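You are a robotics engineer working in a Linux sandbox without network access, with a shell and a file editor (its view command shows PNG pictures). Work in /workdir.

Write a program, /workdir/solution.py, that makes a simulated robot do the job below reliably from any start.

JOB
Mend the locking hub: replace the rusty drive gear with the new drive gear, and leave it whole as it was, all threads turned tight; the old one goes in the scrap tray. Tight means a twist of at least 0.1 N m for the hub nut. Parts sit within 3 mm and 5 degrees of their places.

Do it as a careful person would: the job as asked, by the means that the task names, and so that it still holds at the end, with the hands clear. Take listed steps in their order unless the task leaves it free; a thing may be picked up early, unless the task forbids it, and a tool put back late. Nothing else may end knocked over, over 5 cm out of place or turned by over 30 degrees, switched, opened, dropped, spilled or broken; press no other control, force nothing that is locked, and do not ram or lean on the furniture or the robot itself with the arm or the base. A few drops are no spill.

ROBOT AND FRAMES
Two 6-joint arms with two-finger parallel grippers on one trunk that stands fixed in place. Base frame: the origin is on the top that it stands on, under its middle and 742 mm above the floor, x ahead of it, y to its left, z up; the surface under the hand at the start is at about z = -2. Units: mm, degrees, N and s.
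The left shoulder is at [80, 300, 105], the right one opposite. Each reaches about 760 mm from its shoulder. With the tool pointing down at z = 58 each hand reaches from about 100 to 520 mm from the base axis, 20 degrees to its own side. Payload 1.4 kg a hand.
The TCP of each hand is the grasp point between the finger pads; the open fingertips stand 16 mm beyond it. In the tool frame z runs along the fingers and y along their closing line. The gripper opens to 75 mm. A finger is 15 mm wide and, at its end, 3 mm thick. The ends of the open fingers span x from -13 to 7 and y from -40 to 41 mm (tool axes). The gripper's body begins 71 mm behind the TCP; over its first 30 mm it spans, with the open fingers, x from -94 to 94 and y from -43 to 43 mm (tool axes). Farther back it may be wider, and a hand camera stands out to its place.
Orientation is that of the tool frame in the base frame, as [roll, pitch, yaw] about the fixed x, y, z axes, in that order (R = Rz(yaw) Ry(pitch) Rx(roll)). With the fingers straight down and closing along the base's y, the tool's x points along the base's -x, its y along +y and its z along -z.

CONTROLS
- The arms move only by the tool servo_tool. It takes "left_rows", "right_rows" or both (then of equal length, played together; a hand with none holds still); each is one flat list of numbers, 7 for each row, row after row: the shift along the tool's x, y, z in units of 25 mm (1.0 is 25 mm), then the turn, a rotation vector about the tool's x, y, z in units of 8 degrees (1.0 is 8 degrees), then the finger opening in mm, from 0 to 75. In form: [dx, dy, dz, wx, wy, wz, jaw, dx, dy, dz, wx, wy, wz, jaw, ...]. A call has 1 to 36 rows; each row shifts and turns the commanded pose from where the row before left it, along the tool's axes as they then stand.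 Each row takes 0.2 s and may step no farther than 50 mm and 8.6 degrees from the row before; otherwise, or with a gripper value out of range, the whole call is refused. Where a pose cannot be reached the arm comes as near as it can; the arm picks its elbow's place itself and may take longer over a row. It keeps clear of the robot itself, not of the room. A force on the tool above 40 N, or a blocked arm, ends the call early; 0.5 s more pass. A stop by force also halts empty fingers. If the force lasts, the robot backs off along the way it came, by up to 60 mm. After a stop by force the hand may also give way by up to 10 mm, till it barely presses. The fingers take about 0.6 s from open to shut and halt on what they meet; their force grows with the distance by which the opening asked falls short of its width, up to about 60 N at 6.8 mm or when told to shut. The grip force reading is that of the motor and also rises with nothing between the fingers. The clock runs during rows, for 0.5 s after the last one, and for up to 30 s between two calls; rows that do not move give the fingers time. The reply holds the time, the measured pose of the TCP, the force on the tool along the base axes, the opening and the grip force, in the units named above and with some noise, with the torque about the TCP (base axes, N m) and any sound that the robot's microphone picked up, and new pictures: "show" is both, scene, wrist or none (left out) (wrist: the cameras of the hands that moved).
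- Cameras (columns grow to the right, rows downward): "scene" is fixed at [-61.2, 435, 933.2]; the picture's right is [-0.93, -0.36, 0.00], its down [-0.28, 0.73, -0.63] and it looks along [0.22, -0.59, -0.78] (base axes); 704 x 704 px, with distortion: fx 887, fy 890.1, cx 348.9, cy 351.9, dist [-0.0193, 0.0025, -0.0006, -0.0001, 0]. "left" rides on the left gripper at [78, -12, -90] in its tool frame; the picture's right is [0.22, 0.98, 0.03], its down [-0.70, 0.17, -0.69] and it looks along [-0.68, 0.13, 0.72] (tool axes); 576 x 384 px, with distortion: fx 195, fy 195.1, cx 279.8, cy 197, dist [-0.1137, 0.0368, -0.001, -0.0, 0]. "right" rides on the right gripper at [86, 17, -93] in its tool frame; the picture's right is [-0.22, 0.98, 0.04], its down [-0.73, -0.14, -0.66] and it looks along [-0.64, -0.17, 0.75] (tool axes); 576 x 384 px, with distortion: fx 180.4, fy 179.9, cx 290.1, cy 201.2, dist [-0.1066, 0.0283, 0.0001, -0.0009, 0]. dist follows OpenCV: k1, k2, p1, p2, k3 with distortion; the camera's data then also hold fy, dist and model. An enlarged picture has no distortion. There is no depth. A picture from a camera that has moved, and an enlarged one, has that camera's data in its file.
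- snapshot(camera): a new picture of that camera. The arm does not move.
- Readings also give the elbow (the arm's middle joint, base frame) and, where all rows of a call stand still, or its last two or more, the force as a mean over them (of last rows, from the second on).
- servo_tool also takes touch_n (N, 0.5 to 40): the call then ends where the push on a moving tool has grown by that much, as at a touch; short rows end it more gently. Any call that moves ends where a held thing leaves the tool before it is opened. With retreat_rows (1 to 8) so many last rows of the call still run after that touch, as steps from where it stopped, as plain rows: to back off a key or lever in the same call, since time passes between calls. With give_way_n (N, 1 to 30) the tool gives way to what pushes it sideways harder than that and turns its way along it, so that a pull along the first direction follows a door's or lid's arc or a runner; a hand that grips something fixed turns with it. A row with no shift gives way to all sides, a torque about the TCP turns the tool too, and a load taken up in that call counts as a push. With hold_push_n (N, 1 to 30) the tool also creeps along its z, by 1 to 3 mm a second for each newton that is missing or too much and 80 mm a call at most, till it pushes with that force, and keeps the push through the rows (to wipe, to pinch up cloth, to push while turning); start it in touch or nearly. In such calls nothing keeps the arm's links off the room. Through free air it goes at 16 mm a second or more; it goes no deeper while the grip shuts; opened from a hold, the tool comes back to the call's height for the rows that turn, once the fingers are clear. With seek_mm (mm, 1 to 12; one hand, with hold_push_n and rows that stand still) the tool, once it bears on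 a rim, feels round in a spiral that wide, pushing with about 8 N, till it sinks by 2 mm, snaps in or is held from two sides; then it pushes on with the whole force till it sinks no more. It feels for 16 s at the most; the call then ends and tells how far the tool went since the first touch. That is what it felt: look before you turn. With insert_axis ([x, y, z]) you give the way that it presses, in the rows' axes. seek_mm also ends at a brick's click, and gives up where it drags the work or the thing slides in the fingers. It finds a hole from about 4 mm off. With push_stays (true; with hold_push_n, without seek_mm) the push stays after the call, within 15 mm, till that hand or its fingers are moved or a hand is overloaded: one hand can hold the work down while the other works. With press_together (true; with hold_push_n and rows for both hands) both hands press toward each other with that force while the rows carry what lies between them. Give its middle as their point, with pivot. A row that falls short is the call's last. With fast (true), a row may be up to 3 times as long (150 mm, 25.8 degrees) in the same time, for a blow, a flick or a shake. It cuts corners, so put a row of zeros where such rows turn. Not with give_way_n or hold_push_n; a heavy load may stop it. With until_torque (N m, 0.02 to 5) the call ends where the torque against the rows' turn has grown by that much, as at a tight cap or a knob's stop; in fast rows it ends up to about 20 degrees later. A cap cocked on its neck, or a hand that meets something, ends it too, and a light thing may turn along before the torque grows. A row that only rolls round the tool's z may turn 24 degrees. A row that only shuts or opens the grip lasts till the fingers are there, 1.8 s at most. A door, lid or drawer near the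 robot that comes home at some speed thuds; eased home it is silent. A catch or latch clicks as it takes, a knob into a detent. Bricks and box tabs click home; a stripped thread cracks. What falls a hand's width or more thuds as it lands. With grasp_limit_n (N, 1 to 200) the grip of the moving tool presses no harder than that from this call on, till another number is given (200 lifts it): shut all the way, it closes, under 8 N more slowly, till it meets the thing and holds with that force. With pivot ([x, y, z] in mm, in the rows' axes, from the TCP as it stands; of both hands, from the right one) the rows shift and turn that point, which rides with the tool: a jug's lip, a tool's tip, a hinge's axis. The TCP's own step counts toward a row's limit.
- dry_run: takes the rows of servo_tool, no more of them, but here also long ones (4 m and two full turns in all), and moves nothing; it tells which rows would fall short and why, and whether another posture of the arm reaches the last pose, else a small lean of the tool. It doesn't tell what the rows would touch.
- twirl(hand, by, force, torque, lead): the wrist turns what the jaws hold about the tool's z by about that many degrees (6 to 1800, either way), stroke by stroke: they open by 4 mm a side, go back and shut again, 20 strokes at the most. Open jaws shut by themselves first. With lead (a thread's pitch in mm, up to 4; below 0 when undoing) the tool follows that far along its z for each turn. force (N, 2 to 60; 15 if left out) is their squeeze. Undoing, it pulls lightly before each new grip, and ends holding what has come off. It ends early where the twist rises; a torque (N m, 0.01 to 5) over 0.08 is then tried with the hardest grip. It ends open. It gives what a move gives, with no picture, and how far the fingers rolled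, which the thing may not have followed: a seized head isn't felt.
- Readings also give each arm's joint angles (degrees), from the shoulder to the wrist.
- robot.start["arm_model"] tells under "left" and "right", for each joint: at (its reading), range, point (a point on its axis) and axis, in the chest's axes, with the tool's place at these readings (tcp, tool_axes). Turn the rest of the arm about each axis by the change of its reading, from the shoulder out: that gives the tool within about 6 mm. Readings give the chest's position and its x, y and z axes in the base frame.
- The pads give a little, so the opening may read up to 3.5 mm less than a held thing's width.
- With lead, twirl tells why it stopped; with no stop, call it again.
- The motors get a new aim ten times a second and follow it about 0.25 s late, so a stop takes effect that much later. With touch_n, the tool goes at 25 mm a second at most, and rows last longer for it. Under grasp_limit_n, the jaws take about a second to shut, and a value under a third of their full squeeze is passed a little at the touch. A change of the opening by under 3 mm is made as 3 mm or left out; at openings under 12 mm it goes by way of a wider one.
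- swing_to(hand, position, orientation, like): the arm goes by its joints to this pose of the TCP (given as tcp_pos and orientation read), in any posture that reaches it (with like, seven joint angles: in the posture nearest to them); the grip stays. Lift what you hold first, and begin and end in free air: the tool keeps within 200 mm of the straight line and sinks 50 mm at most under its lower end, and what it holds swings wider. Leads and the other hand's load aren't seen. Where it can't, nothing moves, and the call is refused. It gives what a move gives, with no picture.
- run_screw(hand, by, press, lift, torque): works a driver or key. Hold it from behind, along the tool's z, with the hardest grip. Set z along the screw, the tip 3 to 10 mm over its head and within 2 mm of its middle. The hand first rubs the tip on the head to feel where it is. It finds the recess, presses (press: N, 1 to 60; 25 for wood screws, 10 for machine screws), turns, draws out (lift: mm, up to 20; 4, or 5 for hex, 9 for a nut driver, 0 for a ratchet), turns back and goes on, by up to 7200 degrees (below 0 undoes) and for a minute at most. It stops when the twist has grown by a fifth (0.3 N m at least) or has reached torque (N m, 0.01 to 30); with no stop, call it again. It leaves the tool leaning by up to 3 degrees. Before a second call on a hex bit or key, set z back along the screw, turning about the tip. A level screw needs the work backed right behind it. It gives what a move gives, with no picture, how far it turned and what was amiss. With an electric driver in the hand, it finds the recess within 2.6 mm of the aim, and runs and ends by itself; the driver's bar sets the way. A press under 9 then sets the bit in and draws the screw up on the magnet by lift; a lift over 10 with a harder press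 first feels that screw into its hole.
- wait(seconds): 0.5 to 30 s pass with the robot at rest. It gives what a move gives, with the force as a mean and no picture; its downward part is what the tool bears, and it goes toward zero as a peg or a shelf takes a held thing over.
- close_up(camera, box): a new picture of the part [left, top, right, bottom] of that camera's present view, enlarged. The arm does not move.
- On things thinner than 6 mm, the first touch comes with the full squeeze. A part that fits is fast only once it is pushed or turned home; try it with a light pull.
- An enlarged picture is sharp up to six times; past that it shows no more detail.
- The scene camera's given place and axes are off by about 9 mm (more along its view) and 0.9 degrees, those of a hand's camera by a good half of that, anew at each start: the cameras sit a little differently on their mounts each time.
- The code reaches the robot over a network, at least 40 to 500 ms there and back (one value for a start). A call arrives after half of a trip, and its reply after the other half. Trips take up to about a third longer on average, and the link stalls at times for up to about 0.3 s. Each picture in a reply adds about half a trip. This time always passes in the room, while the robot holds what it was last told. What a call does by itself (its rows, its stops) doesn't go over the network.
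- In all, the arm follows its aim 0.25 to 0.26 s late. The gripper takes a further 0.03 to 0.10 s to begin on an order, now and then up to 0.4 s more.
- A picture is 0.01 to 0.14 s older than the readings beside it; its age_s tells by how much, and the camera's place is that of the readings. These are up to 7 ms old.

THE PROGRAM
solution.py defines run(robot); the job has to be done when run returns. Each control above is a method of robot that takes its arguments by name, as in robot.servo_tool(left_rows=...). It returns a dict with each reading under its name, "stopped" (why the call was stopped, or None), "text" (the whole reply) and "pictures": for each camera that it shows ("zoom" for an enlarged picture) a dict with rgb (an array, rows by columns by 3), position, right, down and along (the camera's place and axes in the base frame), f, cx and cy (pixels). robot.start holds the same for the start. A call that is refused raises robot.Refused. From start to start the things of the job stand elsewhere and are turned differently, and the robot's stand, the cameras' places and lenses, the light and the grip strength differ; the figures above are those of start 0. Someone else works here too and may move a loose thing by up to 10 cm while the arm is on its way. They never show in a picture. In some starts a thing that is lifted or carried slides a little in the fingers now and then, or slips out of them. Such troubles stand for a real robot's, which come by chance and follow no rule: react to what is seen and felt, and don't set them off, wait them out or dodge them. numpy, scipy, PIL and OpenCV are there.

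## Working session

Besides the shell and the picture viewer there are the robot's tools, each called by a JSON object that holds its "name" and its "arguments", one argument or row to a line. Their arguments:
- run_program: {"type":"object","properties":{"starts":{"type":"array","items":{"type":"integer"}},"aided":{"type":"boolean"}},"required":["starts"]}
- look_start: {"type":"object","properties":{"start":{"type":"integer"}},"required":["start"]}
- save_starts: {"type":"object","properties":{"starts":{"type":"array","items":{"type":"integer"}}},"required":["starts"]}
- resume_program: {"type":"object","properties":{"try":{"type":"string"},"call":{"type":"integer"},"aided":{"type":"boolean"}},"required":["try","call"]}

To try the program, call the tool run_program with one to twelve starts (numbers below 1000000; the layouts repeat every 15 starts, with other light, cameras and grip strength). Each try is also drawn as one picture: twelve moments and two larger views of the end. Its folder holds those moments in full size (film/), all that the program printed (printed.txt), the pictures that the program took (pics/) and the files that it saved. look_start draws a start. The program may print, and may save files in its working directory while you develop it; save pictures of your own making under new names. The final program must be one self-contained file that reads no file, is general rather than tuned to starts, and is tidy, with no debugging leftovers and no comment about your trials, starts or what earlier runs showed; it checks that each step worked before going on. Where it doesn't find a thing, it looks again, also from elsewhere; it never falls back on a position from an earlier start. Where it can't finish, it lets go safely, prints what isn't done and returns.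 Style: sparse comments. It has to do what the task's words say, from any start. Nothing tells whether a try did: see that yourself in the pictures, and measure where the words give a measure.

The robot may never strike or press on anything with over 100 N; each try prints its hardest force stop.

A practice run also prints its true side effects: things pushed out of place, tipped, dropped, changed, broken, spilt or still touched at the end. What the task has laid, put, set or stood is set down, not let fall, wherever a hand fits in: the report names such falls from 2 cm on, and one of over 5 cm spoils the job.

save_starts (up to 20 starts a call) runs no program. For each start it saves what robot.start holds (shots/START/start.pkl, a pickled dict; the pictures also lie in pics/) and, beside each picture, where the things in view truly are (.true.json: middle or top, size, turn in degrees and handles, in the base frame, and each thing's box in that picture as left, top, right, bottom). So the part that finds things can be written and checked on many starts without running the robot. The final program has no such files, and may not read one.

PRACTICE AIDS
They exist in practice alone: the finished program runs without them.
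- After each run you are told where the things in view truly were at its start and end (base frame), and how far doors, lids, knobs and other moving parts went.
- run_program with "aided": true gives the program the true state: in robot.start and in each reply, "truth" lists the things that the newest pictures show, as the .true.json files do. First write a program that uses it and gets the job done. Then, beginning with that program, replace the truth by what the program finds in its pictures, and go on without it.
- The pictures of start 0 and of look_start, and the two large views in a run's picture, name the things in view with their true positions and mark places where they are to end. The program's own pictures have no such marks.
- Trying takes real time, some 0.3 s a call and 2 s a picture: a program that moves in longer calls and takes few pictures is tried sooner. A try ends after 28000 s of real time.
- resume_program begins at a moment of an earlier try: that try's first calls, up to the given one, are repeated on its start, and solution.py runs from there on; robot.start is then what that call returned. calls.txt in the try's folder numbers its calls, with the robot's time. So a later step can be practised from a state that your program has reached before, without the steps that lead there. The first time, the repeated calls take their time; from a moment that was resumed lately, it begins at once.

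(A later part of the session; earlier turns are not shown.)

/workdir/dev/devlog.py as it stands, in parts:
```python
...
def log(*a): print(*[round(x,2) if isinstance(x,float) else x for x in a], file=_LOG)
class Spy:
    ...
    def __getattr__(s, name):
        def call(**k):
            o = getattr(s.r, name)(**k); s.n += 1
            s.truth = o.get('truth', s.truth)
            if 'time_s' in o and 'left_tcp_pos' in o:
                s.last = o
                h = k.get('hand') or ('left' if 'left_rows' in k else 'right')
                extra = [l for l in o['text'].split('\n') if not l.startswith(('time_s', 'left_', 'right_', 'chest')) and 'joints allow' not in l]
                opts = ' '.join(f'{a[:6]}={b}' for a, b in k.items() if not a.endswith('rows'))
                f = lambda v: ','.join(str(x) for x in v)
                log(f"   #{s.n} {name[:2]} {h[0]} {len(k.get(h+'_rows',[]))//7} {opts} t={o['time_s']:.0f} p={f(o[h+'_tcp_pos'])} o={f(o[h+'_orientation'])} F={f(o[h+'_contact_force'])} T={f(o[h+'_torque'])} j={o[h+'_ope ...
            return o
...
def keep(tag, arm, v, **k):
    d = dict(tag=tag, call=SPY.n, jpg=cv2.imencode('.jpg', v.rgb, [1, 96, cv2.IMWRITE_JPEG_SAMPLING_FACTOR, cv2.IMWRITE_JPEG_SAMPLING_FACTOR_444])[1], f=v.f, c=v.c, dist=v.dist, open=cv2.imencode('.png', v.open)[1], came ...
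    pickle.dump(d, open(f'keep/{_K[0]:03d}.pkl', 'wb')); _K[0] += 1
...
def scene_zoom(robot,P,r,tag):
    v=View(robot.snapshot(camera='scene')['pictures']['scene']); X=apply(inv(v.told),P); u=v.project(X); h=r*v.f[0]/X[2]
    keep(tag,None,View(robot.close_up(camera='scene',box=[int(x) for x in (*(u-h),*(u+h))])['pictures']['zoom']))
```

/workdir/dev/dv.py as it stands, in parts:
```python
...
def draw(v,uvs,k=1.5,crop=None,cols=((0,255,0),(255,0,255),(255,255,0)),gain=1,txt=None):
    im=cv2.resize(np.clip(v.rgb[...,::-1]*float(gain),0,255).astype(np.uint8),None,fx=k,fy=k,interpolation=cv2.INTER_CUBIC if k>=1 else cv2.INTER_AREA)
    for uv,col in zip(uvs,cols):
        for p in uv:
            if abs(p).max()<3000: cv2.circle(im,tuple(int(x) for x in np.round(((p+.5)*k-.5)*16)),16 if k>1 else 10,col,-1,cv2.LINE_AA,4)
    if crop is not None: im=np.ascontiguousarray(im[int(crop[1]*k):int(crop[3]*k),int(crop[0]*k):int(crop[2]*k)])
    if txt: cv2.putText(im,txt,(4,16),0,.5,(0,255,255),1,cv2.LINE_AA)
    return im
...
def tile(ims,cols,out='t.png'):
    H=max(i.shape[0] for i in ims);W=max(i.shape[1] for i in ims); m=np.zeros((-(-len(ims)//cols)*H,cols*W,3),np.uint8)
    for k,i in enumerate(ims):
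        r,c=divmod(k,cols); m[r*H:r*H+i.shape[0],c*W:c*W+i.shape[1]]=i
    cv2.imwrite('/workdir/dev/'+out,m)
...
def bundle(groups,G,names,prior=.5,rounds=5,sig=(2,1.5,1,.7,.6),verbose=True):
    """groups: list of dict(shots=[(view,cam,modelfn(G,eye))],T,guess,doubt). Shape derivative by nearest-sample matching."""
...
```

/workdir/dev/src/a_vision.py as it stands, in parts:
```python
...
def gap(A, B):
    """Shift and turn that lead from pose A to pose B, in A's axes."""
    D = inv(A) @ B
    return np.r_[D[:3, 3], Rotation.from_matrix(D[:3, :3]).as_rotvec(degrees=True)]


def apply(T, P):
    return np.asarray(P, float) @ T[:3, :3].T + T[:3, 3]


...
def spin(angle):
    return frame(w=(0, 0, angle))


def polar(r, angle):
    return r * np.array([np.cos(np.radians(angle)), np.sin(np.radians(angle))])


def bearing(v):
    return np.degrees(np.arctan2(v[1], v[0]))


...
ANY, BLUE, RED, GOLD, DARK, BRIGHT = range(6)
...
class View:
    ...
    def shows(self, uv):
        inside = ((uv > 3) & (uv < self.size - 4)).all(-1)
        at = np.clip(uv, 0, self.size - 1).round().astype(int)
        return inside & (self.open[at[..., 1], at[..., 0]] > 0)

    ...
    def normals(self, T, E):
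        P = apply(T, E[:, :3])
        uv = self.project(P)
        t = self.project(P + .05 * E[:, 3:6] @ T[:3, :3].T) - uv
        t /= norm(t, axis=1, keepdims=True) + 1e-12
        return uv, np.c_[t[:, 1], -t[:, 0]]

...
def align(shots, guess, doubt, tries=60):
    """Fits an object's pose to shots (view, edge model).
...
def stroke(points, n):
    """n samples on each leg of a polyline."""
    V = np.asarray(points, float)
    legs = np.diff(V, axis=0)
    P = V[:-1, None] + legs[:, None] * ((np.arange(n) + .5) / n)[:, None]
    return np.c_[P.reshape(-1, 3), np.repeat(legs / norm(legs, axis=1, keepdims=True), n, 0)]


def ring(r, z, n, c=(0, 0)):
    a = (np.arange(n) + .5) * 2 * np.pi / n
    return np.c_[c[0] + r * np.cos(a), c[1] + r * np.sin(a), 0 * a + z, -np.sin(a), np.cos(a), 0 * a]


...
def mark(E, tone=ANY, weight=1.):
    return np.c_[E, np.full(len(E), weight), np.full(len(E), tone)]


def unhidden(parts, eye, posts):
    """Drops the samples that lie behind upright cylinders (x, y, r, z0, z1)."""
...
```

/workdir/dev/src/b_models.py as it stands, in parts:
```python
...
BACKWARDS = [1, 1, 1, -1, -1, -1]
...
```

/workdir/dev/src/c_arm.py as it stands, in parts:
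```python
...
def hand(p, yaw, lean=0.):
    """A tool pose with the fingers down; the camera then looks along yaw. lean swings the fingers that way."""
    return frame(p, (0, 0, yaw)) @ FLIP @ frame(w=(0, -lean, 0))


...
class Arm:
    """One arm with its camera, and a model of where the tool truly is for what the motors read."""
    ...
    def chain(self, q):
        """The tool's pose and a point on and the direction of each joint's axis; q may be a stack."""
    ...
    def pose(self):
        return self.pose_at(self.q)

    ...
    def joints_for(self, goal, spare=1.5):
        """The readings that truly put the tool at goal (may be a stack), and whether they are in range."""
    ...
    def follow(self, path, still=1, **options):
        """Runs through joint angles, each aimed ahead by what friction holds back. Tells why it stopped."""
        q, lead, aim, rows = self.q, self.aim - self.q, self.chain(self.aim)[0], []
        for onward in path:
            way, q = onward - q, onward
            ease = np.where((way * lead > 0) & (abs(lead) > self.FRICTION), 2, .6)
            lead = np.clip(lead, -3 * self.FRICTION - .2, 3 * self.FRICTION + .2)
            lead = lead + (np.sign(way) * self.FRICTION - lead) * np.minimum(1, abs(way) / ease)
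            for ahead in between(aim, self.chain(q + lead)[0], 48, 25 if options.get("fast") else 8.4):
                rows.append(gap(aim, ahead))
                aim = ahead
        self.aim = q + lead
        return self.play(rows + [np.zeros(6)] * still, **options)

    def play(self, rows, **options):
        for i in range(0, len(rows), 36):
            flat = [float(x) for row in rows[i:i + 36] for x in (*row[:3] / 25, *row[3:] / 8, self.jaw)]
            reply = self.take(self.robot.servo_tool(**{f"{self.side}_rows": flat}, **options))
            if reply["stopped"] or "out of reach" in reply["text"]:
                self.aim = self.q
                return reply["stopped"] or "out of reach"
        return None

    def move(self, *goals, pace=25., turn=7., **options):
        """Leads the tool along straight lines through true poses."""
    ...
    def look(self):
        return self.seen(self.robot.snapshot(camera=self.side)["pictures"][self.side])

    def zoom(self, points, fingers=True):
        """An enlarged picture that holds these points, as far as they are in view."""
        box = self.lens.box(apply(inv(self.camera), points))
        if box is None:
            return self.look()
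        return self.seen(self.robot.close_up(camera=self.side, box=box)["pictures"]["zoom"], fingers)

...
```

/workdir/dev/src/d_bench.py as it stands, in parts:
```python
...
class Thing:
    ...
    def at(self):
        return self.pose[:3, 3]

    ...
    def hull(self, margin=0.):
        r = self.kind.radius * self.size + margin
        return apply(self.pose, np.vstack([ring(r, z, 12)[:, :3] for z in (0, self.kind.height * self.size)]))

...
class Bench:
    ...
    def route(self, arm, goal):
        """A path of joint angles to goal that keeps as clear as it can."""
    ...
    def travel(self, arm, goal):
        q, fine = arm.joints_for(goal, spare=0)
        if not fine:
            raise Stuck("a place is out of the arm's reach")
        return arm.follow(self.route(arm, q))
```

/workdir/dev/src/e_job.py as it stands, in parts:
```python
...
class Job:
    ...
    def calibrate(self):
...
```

```bash
cd /workdir && sed -i "s/and 'joints allow' not in l\]/and 'joints allow' not in l and 'stops so far' not in l]/" dev/devlog.py; sed 's/ !!  stops so far.*//' runs/013*/log.txt > /tmp/l; awk '/#37[0-9] /{p=1} p' /tmp/l | cut -c1-150 | head -75; tail -1 /tmp/l | tr '}' '\n' | grep -E "washer|spring|rusty"; cd dev; cat >> dv.py <<'E'
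def kept(run,tag=None):
    out=[]
    for i,f in enumerate(sorted(glob.glob(f'/workdir/runs/{run}/keep/*.pkl'))):
        k=pickle.load(open(f,'rb')); k['i']=i
        if tag and not k['tag'].startswith(tag): continue
        k['rgb']=cv2.imdecode(k['jpg'],1); C=k['camera']
        v=View(dict(rgb=k['rgb'],f=k['f'][0],fy=k['f'][1],cx=k['c'][0],cy=k['c'][1],dist=k['dist'],position=C[:3,3],right=C[:3,0],down=C[:3,1],along=C[:3,2])); v.open=cv2.imdecode(k['open'],0); k['v']=v; out.append(k)
    return out
def uv_of(shot,T):
    v,m=shot[0],shot[-1]; M=inv(v.pose if len(shot)==2 else shot[1])@T; uv=v.normals(M,m(inv(M)[:3,3]))[0]; return uv[v.shows(uv)]
E
cat > sk.py <<'E'
from dv import *
K=kept(sys.argv[1]); sel=sys.argv[4] if len(sys.argv)>4 else ''
K=[K[i] for i in eval(sel)] if sel[:1] in('[','(') or sel.startswith('range') else [k for k in K if k['tag'].startswith(tuple(sel.split(',')))]
sc=float(sys.argv[3]); ims=[]
for d in K:
    im=d['rgb'][...,::-1]; k=sc*384/im.shape[0]; im=cv2.resize(im,None,fx=k,fy=k,interpolation=cv2.INTER_AREA if k<1 else cv2.INTER_CUBIC); cv2.putText(im,f"{d['i']} #{d['call']} {d['tag']}",(4,16),0,.5,(0,255,255),1,cv2.LINE_AA); ims.append(im)
tile(ims,int(sys.argv[2]))
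E
python3 sk.py 013_start0 3 0.9 open,scene,lifted,cap
```

```text
   #370 se r 3  t=721 p=242.4,-17.9,28.4 o=-179.5,-1.7,-123.5 F=0.5,-0.1,-0.2 T=0.02,0.01,0.0 j=11.8 g=25.4
   #371 se r 6  t=723 p=242.0,-17.8,23.4 o=-179.1,-1.5,-123.6 F=0.0,-0.4,0.2 T=-0.03,0.04,0.01 j=11.8 g=26.1
   #372 se r 16  t=727 p=241.7,-19.3,19.7 o=-179.1,-1.5,-123.6 F=-0.4,0.2,0.4 T=-0.01,-0.02,-0.02 j=11.8 g=26.1
   #373 se r 16  t=731 p=243.7,-22.0,17.7 o=-178.9,-1.7,-123.5 F=0.5,-0.1,4.0 T=0.03,-0.02,-0.01 j=11.8 g=25.3
   #374 se r 17  t=735 p=249.3,-25.7,17.5 o=-177.6,-1.7,-123.4 F=0.7,-3.3,4.1 T=0.02,-0.03,0.01 j=11.8 g=26.2
   #375 se r 10  t=738 p=274.7,-45.2,17.6 o=-176.6,-2.1,-132.2 F=-1.4,-2.0,1.6 T=0.06,0.01,-0.02 j=11.8 g=25.9
lowered -2.19
   #376 se r 1 grasp_=200 t=739 p=275.1,-45.7,17.6 o=-176.4,-2.1,-132.4 F=-0.9,-1.1,0.9 T=0.05,0.01,0.02 j=21.7 g=0.1
   #377 se r 5  t=740 p=296.2,-65.3,37.5 o=-175.2,-3.1,-139.1 F=0.8,-0.3,-1.9 T=0.0,-0.01,0.02 j=21.7 g=0.0
measure nut 0.0 [-0.06  0.09 -0.02 -0.01 -0.    0.  ]
   #379 se r 3  t=742 p=314.6,-87.4,66.1 o=-173.9,-3.4,-145.8 F=1.1,1.6,-0.4 T=-0.02,-0.02,0.01 j=21.7 g=0.0
=== step 5 begins after call 379 cpu 16
   #380 se r 14  t=746 p=184.7,-176.5,152.0 o=-179.3,12.9,-100.5 F=1.0,0.8,1.2 T=-0.01,0.02,-0.02 j=25.7 g=0.0
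sight 0.85 [ 2.46 -1.71 -0.01  0.36  0.37 -0.01]
measure cap 0.68 [ 0.53 -0.15 -0.21 -0.07  0.16  0.13]
   #384 se r 3  t=748 p=182.7,-174.2,134.9 o=-179.6,13.2,-100.9 F=0.5,0.7,0.2 T=0.0,0.03,-0.02 j=25.7 g=0.1
   #385 se r 3  t=750 p=182.2,-174.7,135.2 o=-179.8,13.2,-100.6 F=-0.6,1.3,-0.2 T=-0.01,-0.02,-0.01 j=25.7 g=0.1
   #386 se r 3  t=751 p=181.3,-174.9,135.3 o=-179.9,13.0,-100.9 F=0.3,-0.7,-0.8 T=-0.02,0.03,-0.02 j=25.7 g=0.2
   #387 se r 3  t=752 p=180.7,-175.4,136.2 o=-180.0,13.1,-100.7 F=-1.2,0.0,-1.8 T=-0.01,-0.04,0.03 j=25.7 g=0.0
   #388 se r 3  t=754 p=180.9,-175.7,136.1 o=-180.0,13.1,-100.7 F=0.1,0.5,-0.5 T=0.02,-0.01,-0.02 j=25.7 g=0.1
   #389 se r 3  t=755 p=180.5,-175.7,135.5 o=179.8,12.6,-100.9 F=-0.9,-0.6,-0.3 T=0.0,-0.01,-0.04 j=25.7 g=0.1
   #390 se r 3  t=756 p=182.8,-174.5,117.3 o=-179.6,13.2,-101.0 F=1.1,0.7,0.9 T=0.01,0.02,-0.02 j=25.7 g=0.0
   #391 se r 3  t=757 p=182.5,-174.8,117.4 o=-179.8,13.4,-100.8 F=0.8,0.4,0.5 T=0.0,0.0,0.02 j=25.7 g=0.0
   #392 se r 3  t=759 p=181.3,-175.9,117.6 o=-179.8,12.9,-101.0 F=-0.3,-0.6,0.8 T=0.01,-0.07,-0.02 j=25.7 g=0.1
   #393 se r 3  t=760 p=179.8,-176.4,117.3 o=179.5,12.8,-100.6 F=-0.9,-0.6,-1.6 T=-0.04,-0.02,-0.01 j=25.7 g=0.1
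   #394 se r 3  t=761 p=180.0,-176.4,117.2 o=179.8,12.6,-100.5 F=-0.7,0.3,-0.5 T=0.0,0.01,-0.01 j=25.7 g=0.1
   #395 se r 3  t=763 p=180.1,-176.4,117.3 o=179.7,12.7,-100.7 F=-0.5,-0.4,-0.6 T=-0.04,0.01,-0.03 j=25.7 g=0.1
   #396 se r 1 grasp_=200 t=764 p=178.0,-176.1,117.1 o=179.3,12.8,-96.2 F=-0.6,-0.8,0.3 T=0.02,0.07,0.83 j=11.6 g=59.6
   #397 se r 6  t=766 p=178.2,-176.2,126.6 o=179.1,11.9,-95.7 F=-1.7,0.1,-7.2 T=-0.11,-0.05,0.87 j=11.4 g=60.8
measure cap 0.68 [ 0.94  0.81  0.42  0.93 -0.42 -2.05]
   #400 se r 9  t=769 p=178.7,-176.4,150.6 o=178.7,11.5,-95.8 F=-1.4,-0.5,-9.2 T=-0.01,-0.12,0.95 j=11.3 g=60.0
measure cap 0.68 [ 0.27  0.76 -0.04  0.64 -0.27 -0.17]
   #403 se r 10  t=772 p=181.4,-173.7,187.7 o=178.9,12.3,-100.2 F=-0.7,-0.1,-2.5 T=-0.03,-0.01,0.03 j=11.0 g=59.4
measure cap 0.73 [ 0.08 -0.83 -1.62 -0.38  0.1  -2.1 ]
   #406 se r 32  t=781 p=41.0,-512.2,116.9 o=178.9,11.3,90.4 F=-0.1,-0.5,-1.9 T=0.05,0.01,-0.03 j=11.0 g=60.2
   #407 se r 4  t=782 p=43.1,-511.2,80.3 o=178.9,11.1,90.5 F=-0.3,1.4,-3.5 T=0.01,-0.02,0.01 j=11.0 g=60.0
   #408 se r 9  t=785 p=42.8,-515.8,78.2 o=178.6,11.8,90.5 F=0.0,0.2,-2.9 T=0.02,-0.01,0.03 j=11.0 g=59.9
   #409 se r 23  t=790 p=42.1,-516.7,78.8 o=178.8,12.1,90.4 F=0.0,1.0,-2.8 T=0.03,0.04,0.01 j=11.0 g=59.9
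   #410 se r 12  t=793 p=-6.8,-495.5,83.0 o=177.7,12.9,81.1 F=-0.5,-0.1,-1.8 T=0.03,0.01,-0.01 j=11.0 g=59.9
lowered 9.94
   #411 se r 1 grasp_=200 t=794 p=-6.4,-495.7,83.4 o=177.8,13.0,81.1 F=-0.7,-0.5,-0.6 T=-0.01,0.01,0.02 j=21.0 g=0.0
   #412 se r 6  t=796 p=-48.7,-468.7,110.7 o=176.7,13.4,70.9 F=0.4,0.5,-0.2 T=0.03,-0.01,-0.02 j=21.0 g=0.0
measure cap 0.19 [-1.69 -2.6  -0.11  0.93 -2.3  -1.16]
   #414 se r 4  t=798 p=-87.0,-435.0,141.8 o=175.2,13.6,60.9 F=1.0,1.3,-1.2 T=-0.01,0.01,-0.03 j=21.0 g=0.0
=== step 6 begins after call 414 cpu 18
   #415 se r 36  t=800 p=-101.4,-418.1,141.4 o=174.4,13.5,56.6 F=1.3,0.1,-0.7 T=-0.01,-0.02,0.0 j=74.5 g=0.0 !!  right hand out of reach, approached a
sight 0.0 [ 0. -0. -0. -0.  0. -0.]
   #419 se r 36  t=808 p=224.9,-233.0,157.2 o=178.7,2.2,-102.6 F=0.4,-0.1,-1.2 T=0.03,0.03,-0.02 j=74.5 g=0.1
   #420 se r 8  t=811 p=173.7,-164.1,160.5 o=178.2,0.2,-69.2 F=0.2,-0.3,-0.4 T=0.01,0.01,-0.02 j=74.5 g=0.0
sight 0.84 [-0.45  0.29  0.47  0.01 -0.01  0.13]
   #424 se r 30  t=818 p=175.6,-165.2,161.6 o=-179.5,-1.6,170.6 F=-0.7,-0.2,0.3 T=-0.03,0.0,0.01 j=74.5 g=0.0
sight 0.86 [-0.93  1.07 -0.2  -0.1  -0.4  -0.34]
   #428 se r 22  t=824 p=149.7,-148.7,159.9 o=179.0,0.5,-29.4 F=0.5,-0.2,0.4 T=-0.02,0.02,-0.04 j=74.5 g=0.1
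sight 0.79 [ 0.99 -0.18  0.23 -0.12  0.61  0.4 ]
   #432 se r 36  t=833 p=162.5,-187.0,159.5 o=-179.3,-1.8,167.1 F=0.0,-0.3,0.7 T=-0.02,-0.01,0.01 j=74.5 g=0.1
   #433 se r 10  t=834 p=165.7,-186.8,159.6 o=-179.2,-1.7,162.8 F=0.9,1.1,0.3 T=0.0,0.0,0.02 j=74.5 g=0.1 !!  right hand out of reach, approached as f
sight 0.84 [-1.42  0.42 -0.17  0.01 -0.61 -0.45]
   #437 se r 11  t=838 p=218.9,-125.4,159.0 o=178.9,-1.5,-130.8 F=-1.0,-0.5,-1.1 T=-0.01,0.01,-0.02 j=74.5 g=0.1
sight 0.91 [ 0.44 -1.    0.46  0.29  0.42  0.34]
   #441 se r 10  t=842 p=171.2,-186.6,168.6 o=179.4,24.7,-110.4 F=-0.7,0.9,0.8 T=-0.03,-0.01,0.0 j=74.5 g=0.1
sight 0.81 [ 1.27 -0.49 -0.67 -0.26 -0.07 -0.29]
[{'name': 'bronze washer', 'centre': [176.0, -166.0, 52.0], 'size': [44.0, 44.0, 4.0], 'yaw': -95.0, 'tilt': 0, 'foot_top_z': [50.0, 54.0]}, {'name': 
[{'name': 'bronze washer', 'centre': [176.0, -166.0, 52.0], 'size': [44.0, 44.0, 4.0], 'yaw': -95.0, 'tilt': 0, 'foot_top_z': [50.0, 54.0]
, {'name': 'return spring', 'centre': [176.0, -166.0, 82.0], 'size': [37.0, 37.0, 15.0], 'yaw': -95.0, 'tilt': 0, 'foot_top_z': [74.0, 90.0]
, {'name': 'rusty drive gear', 'centre': [176.0, -166.0, 64.0], 'size': [45.0, 44.0, 20.0], 'yaw': -65.0, 'tilt': 0, 'foot_top_z': [54.0, 74.0]
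, {'name': 'washer rest', 'centre': [327.0, -28.0, 10.0], 'size': [57.0, 57.0, 24.0], 'yaw': -100.0, 'tilt': 0, 'foot_top_z': [-2.0, 22.0]
```

View /workdir/dev/t.png

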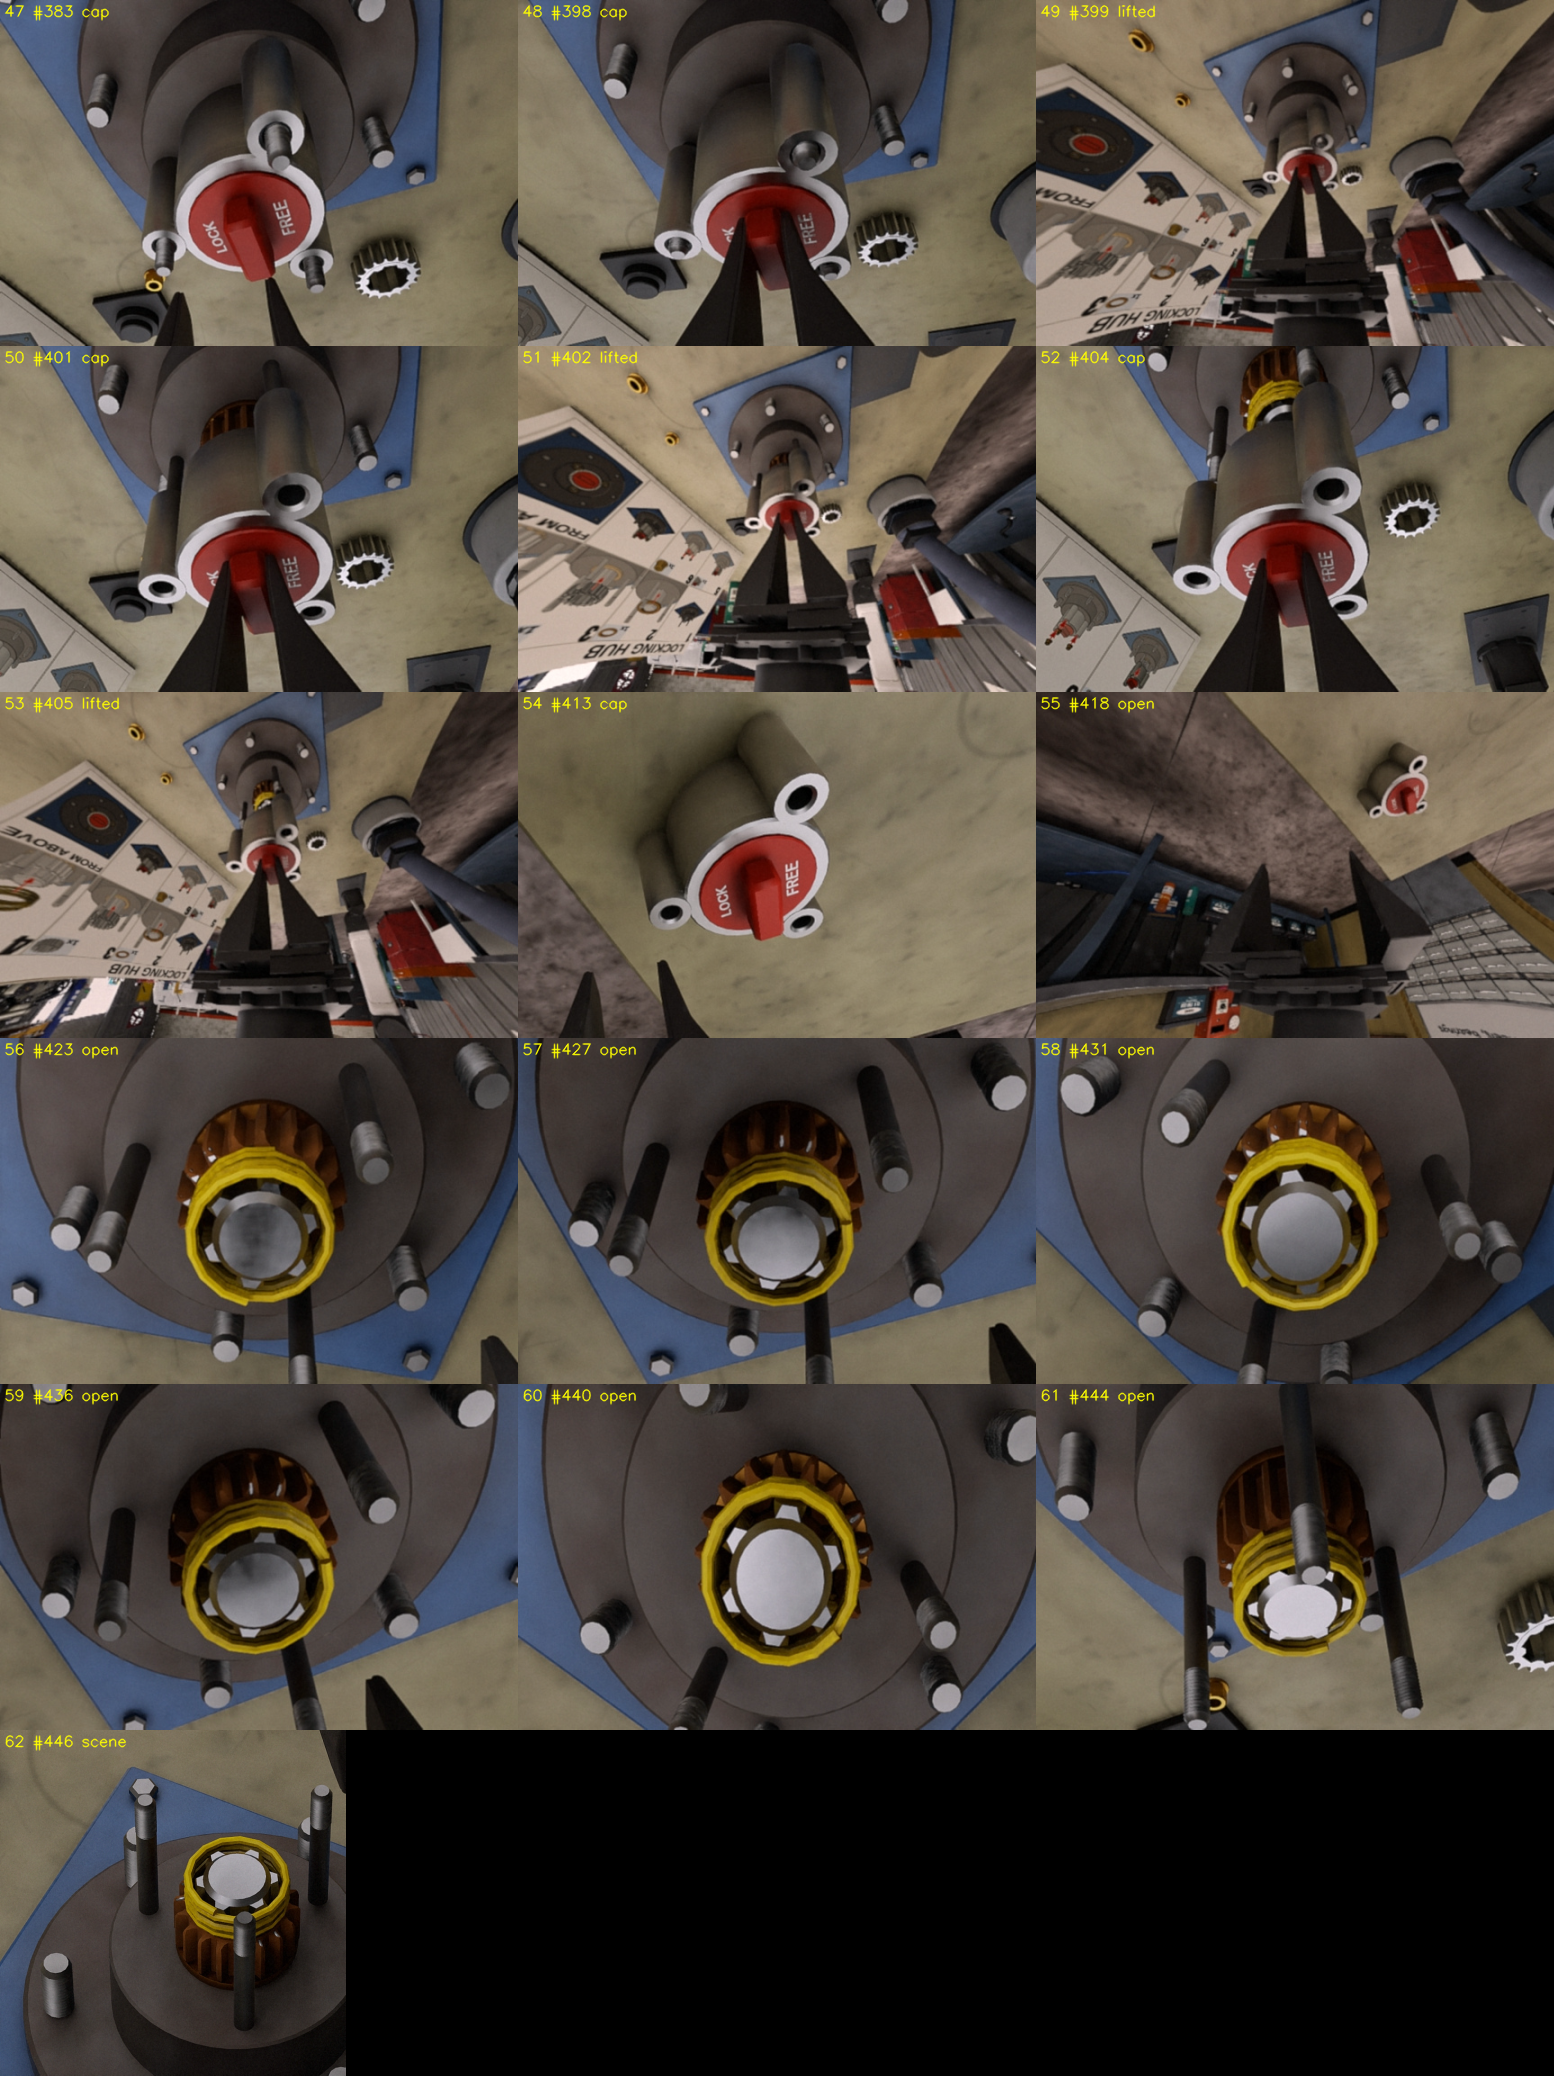

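```bash
cd /workdir && grep -E "#(36[5-9]|415|433|239|249) " runs/013*/log.txt | cut -c1-600; grep -E "#(8[6-9]|9[0-9]) " runs/013*/log.txt | cut -c1-150
```

```text
   #239 se r 17 fast=True t=473 p=155.4,-196.0,120.9 o=175.1,1.8,-98.9 F=-0.1,-0.5,-1.4 T=-0.01,0.04,0.02 j=22.7 g=0.0 !! stopped in row 13 (right hand): the force on the tool passed its limit at 40 N (the readings are from after the stop); the commanded pose is now the measured one stops so far: 1, the hardest at 40 N stopped in row 13 (right hand): the force on the tool passed its limit at 40 N (the readings are from after the stop); the commanded pose is now the measured one
   #249 se r 11  t=495 p=155.1,-193.9,121.2 o=174.6,2.6,-97.1 F=-1.4,2.0,4.8 T=0.11,-0.13,0.06 j=23.0 g=0.0 !! stopped in row 8 (right hand): the arm was blocked (hand on something outside); the commanded pose is now the measured one stops so far: 3, the hardest at 40 N stopped in row 8 (right hand): the arm was blocked (hand on something outside); the commanded pose is now the measured one
   #365 se r 21  t=710 p=157.4,-193.8,124.2 o=178.4,0.2,-47.1 F=-0.5,2.1,1.7 T=0.03,-0.03,-0.03 j=11.8 g=25.4 !!  stops so far: 3, the hardest at 40 N
   #366 se r 4  t=712 p=158.3,-197.6,130.2 o=178.6,-0.7,-47.2 F=0.0,0.9,-0.5 T=0.04,0.03,0.05 j=11.8 g=25.8 !!  stops so far: 3, the hardest at 40 N
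   #367 se r 4  t=713 p=161.0,-197.2,148.1 o=179.2,-0.8,-47.1 F=-0.8,-0.6,-1.5 T=0.02,0.03,0.02 j=11.8 g=25.6 !!  stops so far: 3, the hardest at 40 N
   #369 se r 20  t=720 p=241.6,-20.1,58.7 o=-179.6,-2.9,-124.2 F=-0.2,-0.1,0.3 T=0.01,-0.01,0.04 j=11.8 g=25.6 !!  stops so far: 3, the hardest at 40 N
   #415 se r 36  t=800 p=-101.4,-418.1,141.4 o=174.4,13.5,56.6 F=1.3,0.1,-0.7 T=-0.01,-0.02,0.0 j=74.5 g=0.0 !!  right hand out of reach, approached as far as the arm can: row 1 (row 1: joint 1 at its end (1 is at the shoulder); short by 14.0 mm and 2.0 degrees) stops so far: 3, the hardest at 40 N
   #433 se r 10  t=834 p=165.7,-186.8,159.6 o=-179.2,-1.7,162.8 F=0.9,1.1,0.3 T=0.0,0.0,0.02 j=74.5 g=0.1 !!  right hand out of reach, approached as far as the arm can: row 2 (row 2: joint 4 at its end (1 is at the shoulder); short by 4.0 mm and 5.0 degrees) stops so far: 3, the hardest at 40 N
   #86 se r 27  t=173 p=213.1,-167.7,124.7 o=179.1,0.8,-47.6 F=0.4,0.9,2.1 T=-0.01,-0.01,0.0 j=11.8 g=25.7
   #87 se r 4  t=175 p=213.9,-168.8,129.1 o=178.7,1.0,-47.7 F=-1.0,-0.9,-1.0 T=0.0,0.01,-0.03 j=11.8 g=26.2
   #88 se r 4  t=176 p=214.0,-169.5,143.4 o=178.3,0.7,-47.9 F=-0.6,-0.8,-1.3 T=0.01,0.0,0.04 j=11.8 g=26.0
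   #90 se r 30  t=185 p=303.0,-301.1,60.1 o=179.2,-1.5,-177.8 F=-0.3,-0.2,0.8 T=0.02,0.01,0.08 j=11.8 g=25.9
   #91 se r 3  t=186 p=302.4,-300.7,25.9 o=179.2,-1.4,-178.0 F=-0.2,-0.8,0.7 T=-0.06,0.0,0.05 j=11.8 g=26.4
   #92 se r 2  t=187 p=303.2,-299.8,20.2 o=178.9,-1.4,-178.2 F=-0.3,-0.2,1.0 T=-0.03,0.03,-0.02 j=11.8 g=26.4
   #93 se r 4  t=189 p=303.3,-299.2,16.8 o=179.0,-1.2,-177.9 F=0.5,-0.6,5.4 T=0.0,-0.01,0.02 j=11.8 g=26.3
   #94 se r 4  t=190 p=303.3,-299.5,16.6 o=179.0,-1.1,-178.0 F=1.1,0.1,8.8 T=-0.03,0.0,0.02 j=11.8 g=25.9
   #95 se r 2  t=191 p=303.1,-300.0,16.9 o=179.0,-1.1,-178.1 F=1.1,1.3,2.8 T=-0.03,-0.02,0.01 j=11.8 g=25.7
   #96 se r 1 grasp_=200 t=192 p=303.4,-299.8,16.8 o=179.0,-1.0,-178.0 F=0.8,-0.3,0.2 T=-0.01,0.05,0.01 j=21.7 g=0.0
   #97 se r 5  t=194 p=302.6,-299.6,38.2 o=179.0,-1.3,-178.0 F=-0.6,-0.2,-0.6 T=0.01,-0.02,-0.03 j=21.7 g=0.0
   #99 se r 3  t=196 p=302.5,-299.9,65.6 o=179.0,-1.2,-178.1 F=0.3,-0.1,0.7 T=0.0,-0.03,-0.01 j=21.7 g=0.0
```

```bash
cd /workdir/dev && cat > t6.py <<'E'
from dv import *
class R: pass
for st in (0,3,5):
    r=R(); r.start,out=pickle.load(open(f'../runs/008_start{st}/data.pkl','rb')); arm=Arm(r,'right')
    qc=arm.joints_for([o[0] for o in out])[0]; qr=arm.joints_for([o[1] for o in out])[0]
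    W=np.array([np.r_[o[3],eval([l for l in o[4].split('\n') if l.startswith('right_torque')][0].split(':')[1])] for o in out])
    T,p,a=arm.chain(qr); J=np.concatenate([np.cross(a,T[:,None,:3,3]-p)/1000,a],-1); tau=(J@W[...,None])[...,0]; L=qc-qr
    for j in range(6):
        A=np.c_[L[:,j],np.ones(len(L))]; x=np.linalg.lstsq(A,tau[:,j],rcond=None)[0]; print(st,j,'kp Nm/rad %.1f bias %.3f  resid deg %.2f'%(-np.degrees(x[0]),x[1],np.std(A@x-tau[:,j])/abs(x[0])),end=' | ')
    print()
E
python3 t6.py
```

```text
0 0 kp Nm/rad 16.1 bias 0.026  resid deg 0.36 | 0 1 kp Nm/rad -3.8 bias 0.031  resid deg 1.94 | 0 2 kp Nm/rad 36.5 bias -0.010  resid deg 0.35 | 0 3 kp Nm/rad -5.7 bias -0.118  resid deg 1.99 | 0 4 kp Nm/rad -4.2 bias -0.006  resid deg 1.25 | 0 5 kp Nm/rad 3.7 bias 0.001  resid deg 0.49 | 
3 0 kp Nm/rad 11.2 bias 0.001  resid deg 0.51 | 3 1 kp Nm/rad -9.5 bias 0.042  resid deg 0.72 | 3 2 kp Nm/rad 37.5 bias -0.029  resid deg 0.37 | 3 3 kp Nm/rad -12.6 bias -0.071  resid deg 0.98 | 3 4 kp Nm/rad 0.5 bias -0.004  resid deg 12.22 | 3 5 kp Nm/rad 3.4 bias 0.009  resid deg 0.56 | 
5 0 kp Nm/rad 10.7 bias 0.006  resid deg 0.52 | 5 1 kp Nm/rad -6.8 bias 0.040  resid deg 0.79 | 5 2 kp Nm/rad 39.7 bias -0.034  resid deg 0.26 | 5 3 kp Nm/rad -12.1 bias -0.072  resid deg 0.89 | 5 4 kp Nm/rad -19.3 bias -0.019  resid deg 0.26 | 5 5 kp Nm/rad 4.3 bias 0.006  resid deg 0.46 | 
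```

```bash
cd /workdir/dev && python3 - <<'E'
p='src/c_arm.py'; s=open(p).read()
s=s.replace("            lead = np.clip(lead, -3 * self.FRICTION - .2, 3 * self.FRICTION + .2)\n","")
s=s.replace("""                return reply["stopped"] or "out of reach"
        return None""","""                return reply["stopped"] or "out of reach"
        if norm(self.force) < 3.5 and norm(self.torque) < .15:
            self.aim = self.q + np.clip(self.aim - self.q, -self.FRICTION - .3, self.FRICTION + .3)
        return None""")
open(p,'w').write(s)
E
cat > fitspring.py <<'E'
from dv import *
K=kept('013_start0','open')[1:]
G=dict(R=17.8,w=1.5,z=92.5,p=4,sr=10,sz=93,cr=12.5,cz=89,kr=15.3,kz=84,kw=1.5,kb=3)
def spring(g,eye):
    a=np.arange(-16,1)*22.5; x,y=polar(g['R'],a); E=stroke(np.c_[x,y,g['z']+g['p']*a/360],3)
    side=np.cross(E[:,3:],eye-E[:,:3]); side*=g['w']/norm(side,axis=1,keepdims=True); side=np.c_[side,0*side]
    return mark(np.vstack([E+side,(E-side)*BACKWARDS]),BRIGHT)
def shaft(g,eye):
    parts=[mark(ring(g['sr'],g['sz'],36)),mark(ring(g['cr'],g['cz'],36))]
    for a in range(0,360,60): parts.append(mark(stroke(apply(spin(a),[[12.5,-g['kb'],g['kz']],[g['kr'],-g['kw'],g['kz']],[g['kr'],g['kw'],g['kz']],[12.5,g['kb'],g['kz']]]),4),BRIGHT))
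    return unhidden(parts,eye,[(0,0,g['cr']-.3,50,g['cz']-.1)])
for k in K:
    C=inv(k['hub'])@k['v'].pose; C[:3,3]/=k['s']; k['v'].pose=C
res=[]
for m,angs,d,names in((spring,range(0,360,15),[.7,.7,1.5,.01,.01,8],'R w z p'),(shaft,range(0,60,10),[.1,.1,2,.01,.01,5],'sr sz cr cz kr kz kw kb')):
    fs=[align([(k['v'],lambda e:m(G,e)) for k in K],spin(a),d,20) for a in angs]; print([(round(bearing(f.pose[:2,0])),round(float(f.share),2)) for f in fs])
    f=max(fs,key=lambda f:f.share); print(f.pose[:3,3])
    for n in names.split():
        if n[-1]=='z': G[n]+=f.pose[2,3]
    f.pose[2,3]=0
    g=dict(shots=[(k['v'],k['v'].pose,m) for k in K],T=f.pose,guess=f.pose,doubt=[1,1,.001,.001,.001,3])
    bundle([g],G,names.split(),prior=1,rounds=8,sig=(4,3,2,2,1,.7),verbose=False); print(gap(np.eye(4),g['T'])); res.append((m,g['T']))
tile([draw(k['v'],[uv_of((k['v'],lambda e:m(G,e)),T) for m,T in res],2.3,(170,90,410,320)) for k in K],3)
E
python3 fitspring.py
```

```text
[(0, 0.38), (22, 0.41), (22, 0.41), (45, 0.42), (67, 0.43), (67, 0.4), (90, 0.44), (112, 0.43), (112, 0.43), (135, 0.43), (158, 0.43), (157, 0.43), (180, 0.41), (-158, 0.4), (-157, 0.3), (-135, 0.32), (-112, 0.32), (-113, 0.32), (-90, 0.36), (-68, 0.34), (-67, 0.34), (-45, 0.35), (-23, 0.37), (-22, 0.37)]
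[-0.25  0.04  1.72]
{'R': 18.01, 'w': 1.09, 'z': 94.0, 'p': 2.18}
[-0.06  0.04  0.    0.   -0.   90.08]
[(-3, 0.3), (18, 0.32), (19, 0.31), (27, 0.32), (40, 0.33), (49, 0.31)]
[ 0.02 -0.01  2.31]
{'sr': 10.51, 'sz': 93.38, 'cr': 12.48, 'cz': 91.27, 'kr': 14.85, 'kz': 91.38, 'kw': 1.67, 'kb': 2.81}
[ 0.    0.    0.    0.    0.   29.97]
```

View /workdir/dev/t.png

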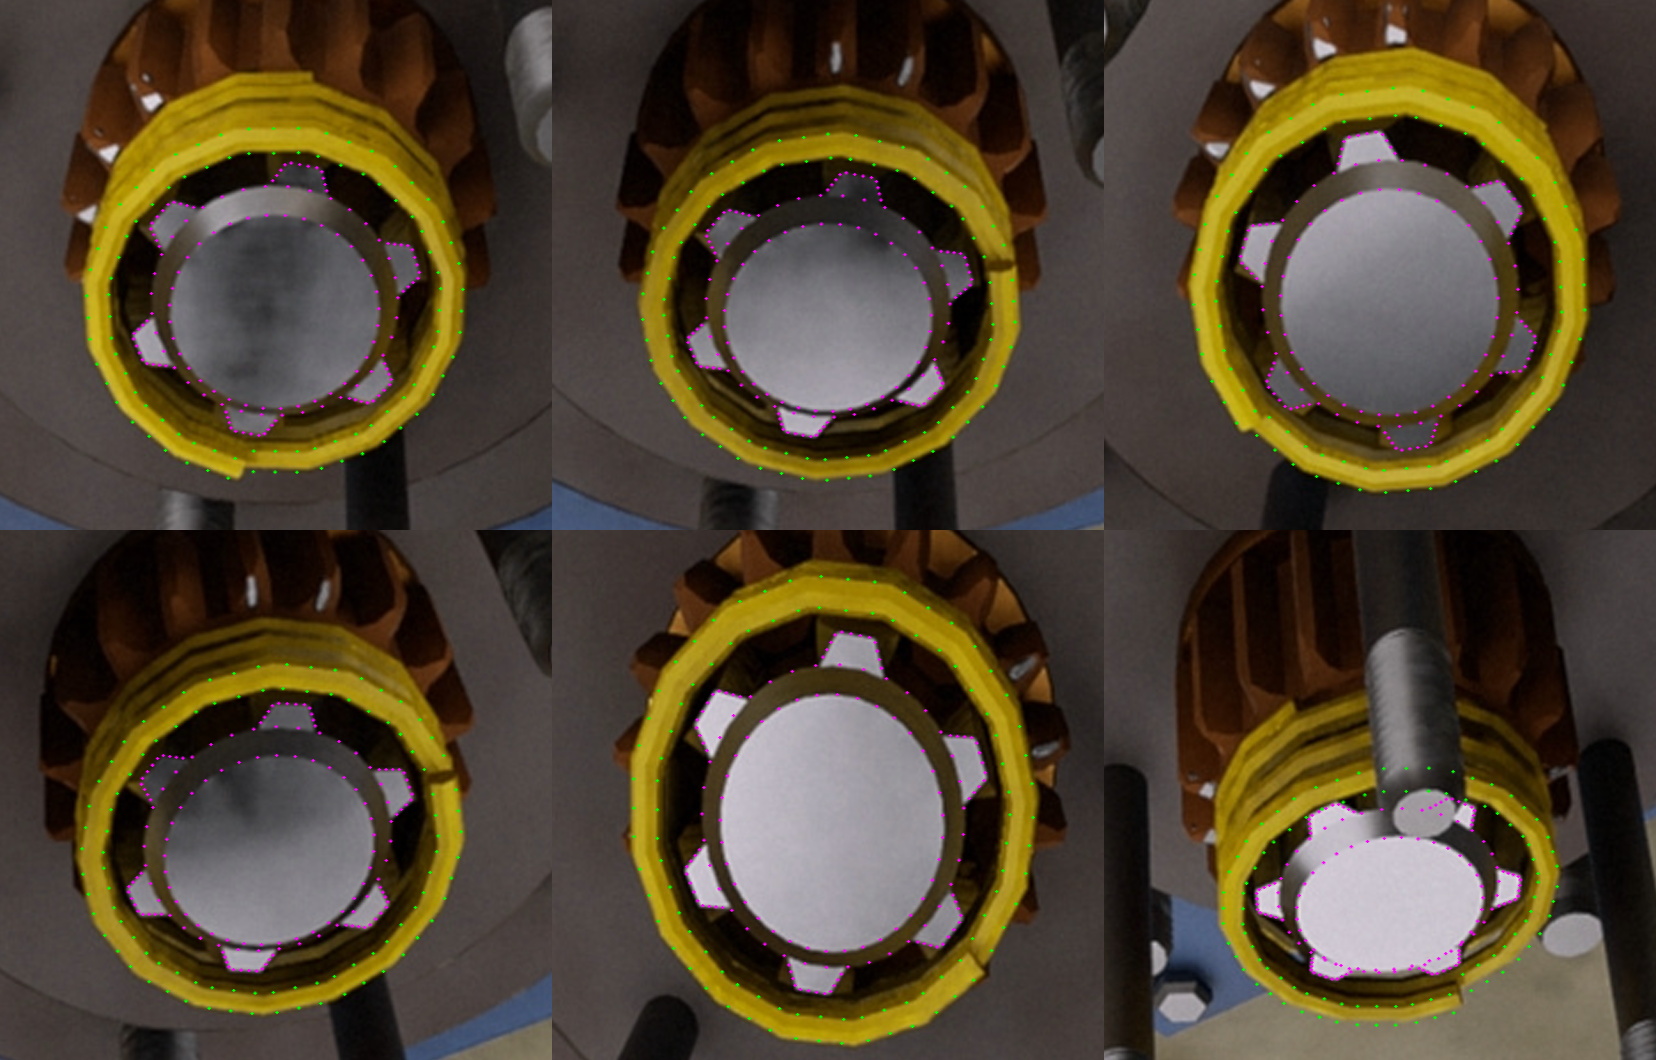

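```bash
cd /workdir/dev && cat > x_look.py <<'E'
def extra(j):
    b=j.bench
    for a in j.arms:
        inward=-np.sign(a.base[1])
        for az,turn in ((0,90),(0,-90),(-50,-90),(-50,90)):
            az*=inward; q=a.joints_for(hand([*a.base+polar(210,az),205],az,13))[0]; q[5]=turn*inward*np.sign(a.axes[5,2])
            a.follow(b.route(a,q)); keep('look',a,a.look())
    keep('scene',None,View(j.robot.snapshot(camera='scene')['pictures']['scene']))
    scene_zoom(j.robot,j.new.at+(0,0,10),70,'sgear'); scene_zoom(j.robot,j.hub.at+(0,0,30),170,'shub'); scene_zoom(j.robot,j.tray.at+(0,0,10),150,'stray')
    j.calibrate()
    a=min(j.arms,key=lambda a:norm(a.base-j.tray.at[:2])-100*(a is j.arm)); out=bearing(j.tray.at[:2]-a.base); a.jaw=75
    for yaw in (0,50):
        try:
            b.travel(a,hand(j.tray.at+(*polar(-30,out),120),out+yaw)); keep('tray',a,a.zoom(j.tray.hull(10)),s=j.hub.size,main=a is j.arm)
        except Stuck as e: log(e)
    a=min(j.arms,key=lambda a:norm(a.base-j.new.at[:2])-100*(a is j.arm)); out=bearing(j.new.at[:2]-a.base); a.jaw=75
    for z,yaw,back in ((110,0,0),(70,0,0),(70,45,0),(70,-45,0),(80,0,-35)):
        try:
            b.travel(a,hand(j.new.at+(*polar(-back,out),z),out+yaw)); keep('gear',a,a.zoom(j.new.hull(8)),s=j.hub.size,main=a is j.arm)
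        except Stuck as e: log(e)
E
./mk None 1 x_look.py
```

```text
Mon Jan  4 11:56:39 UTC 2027
```

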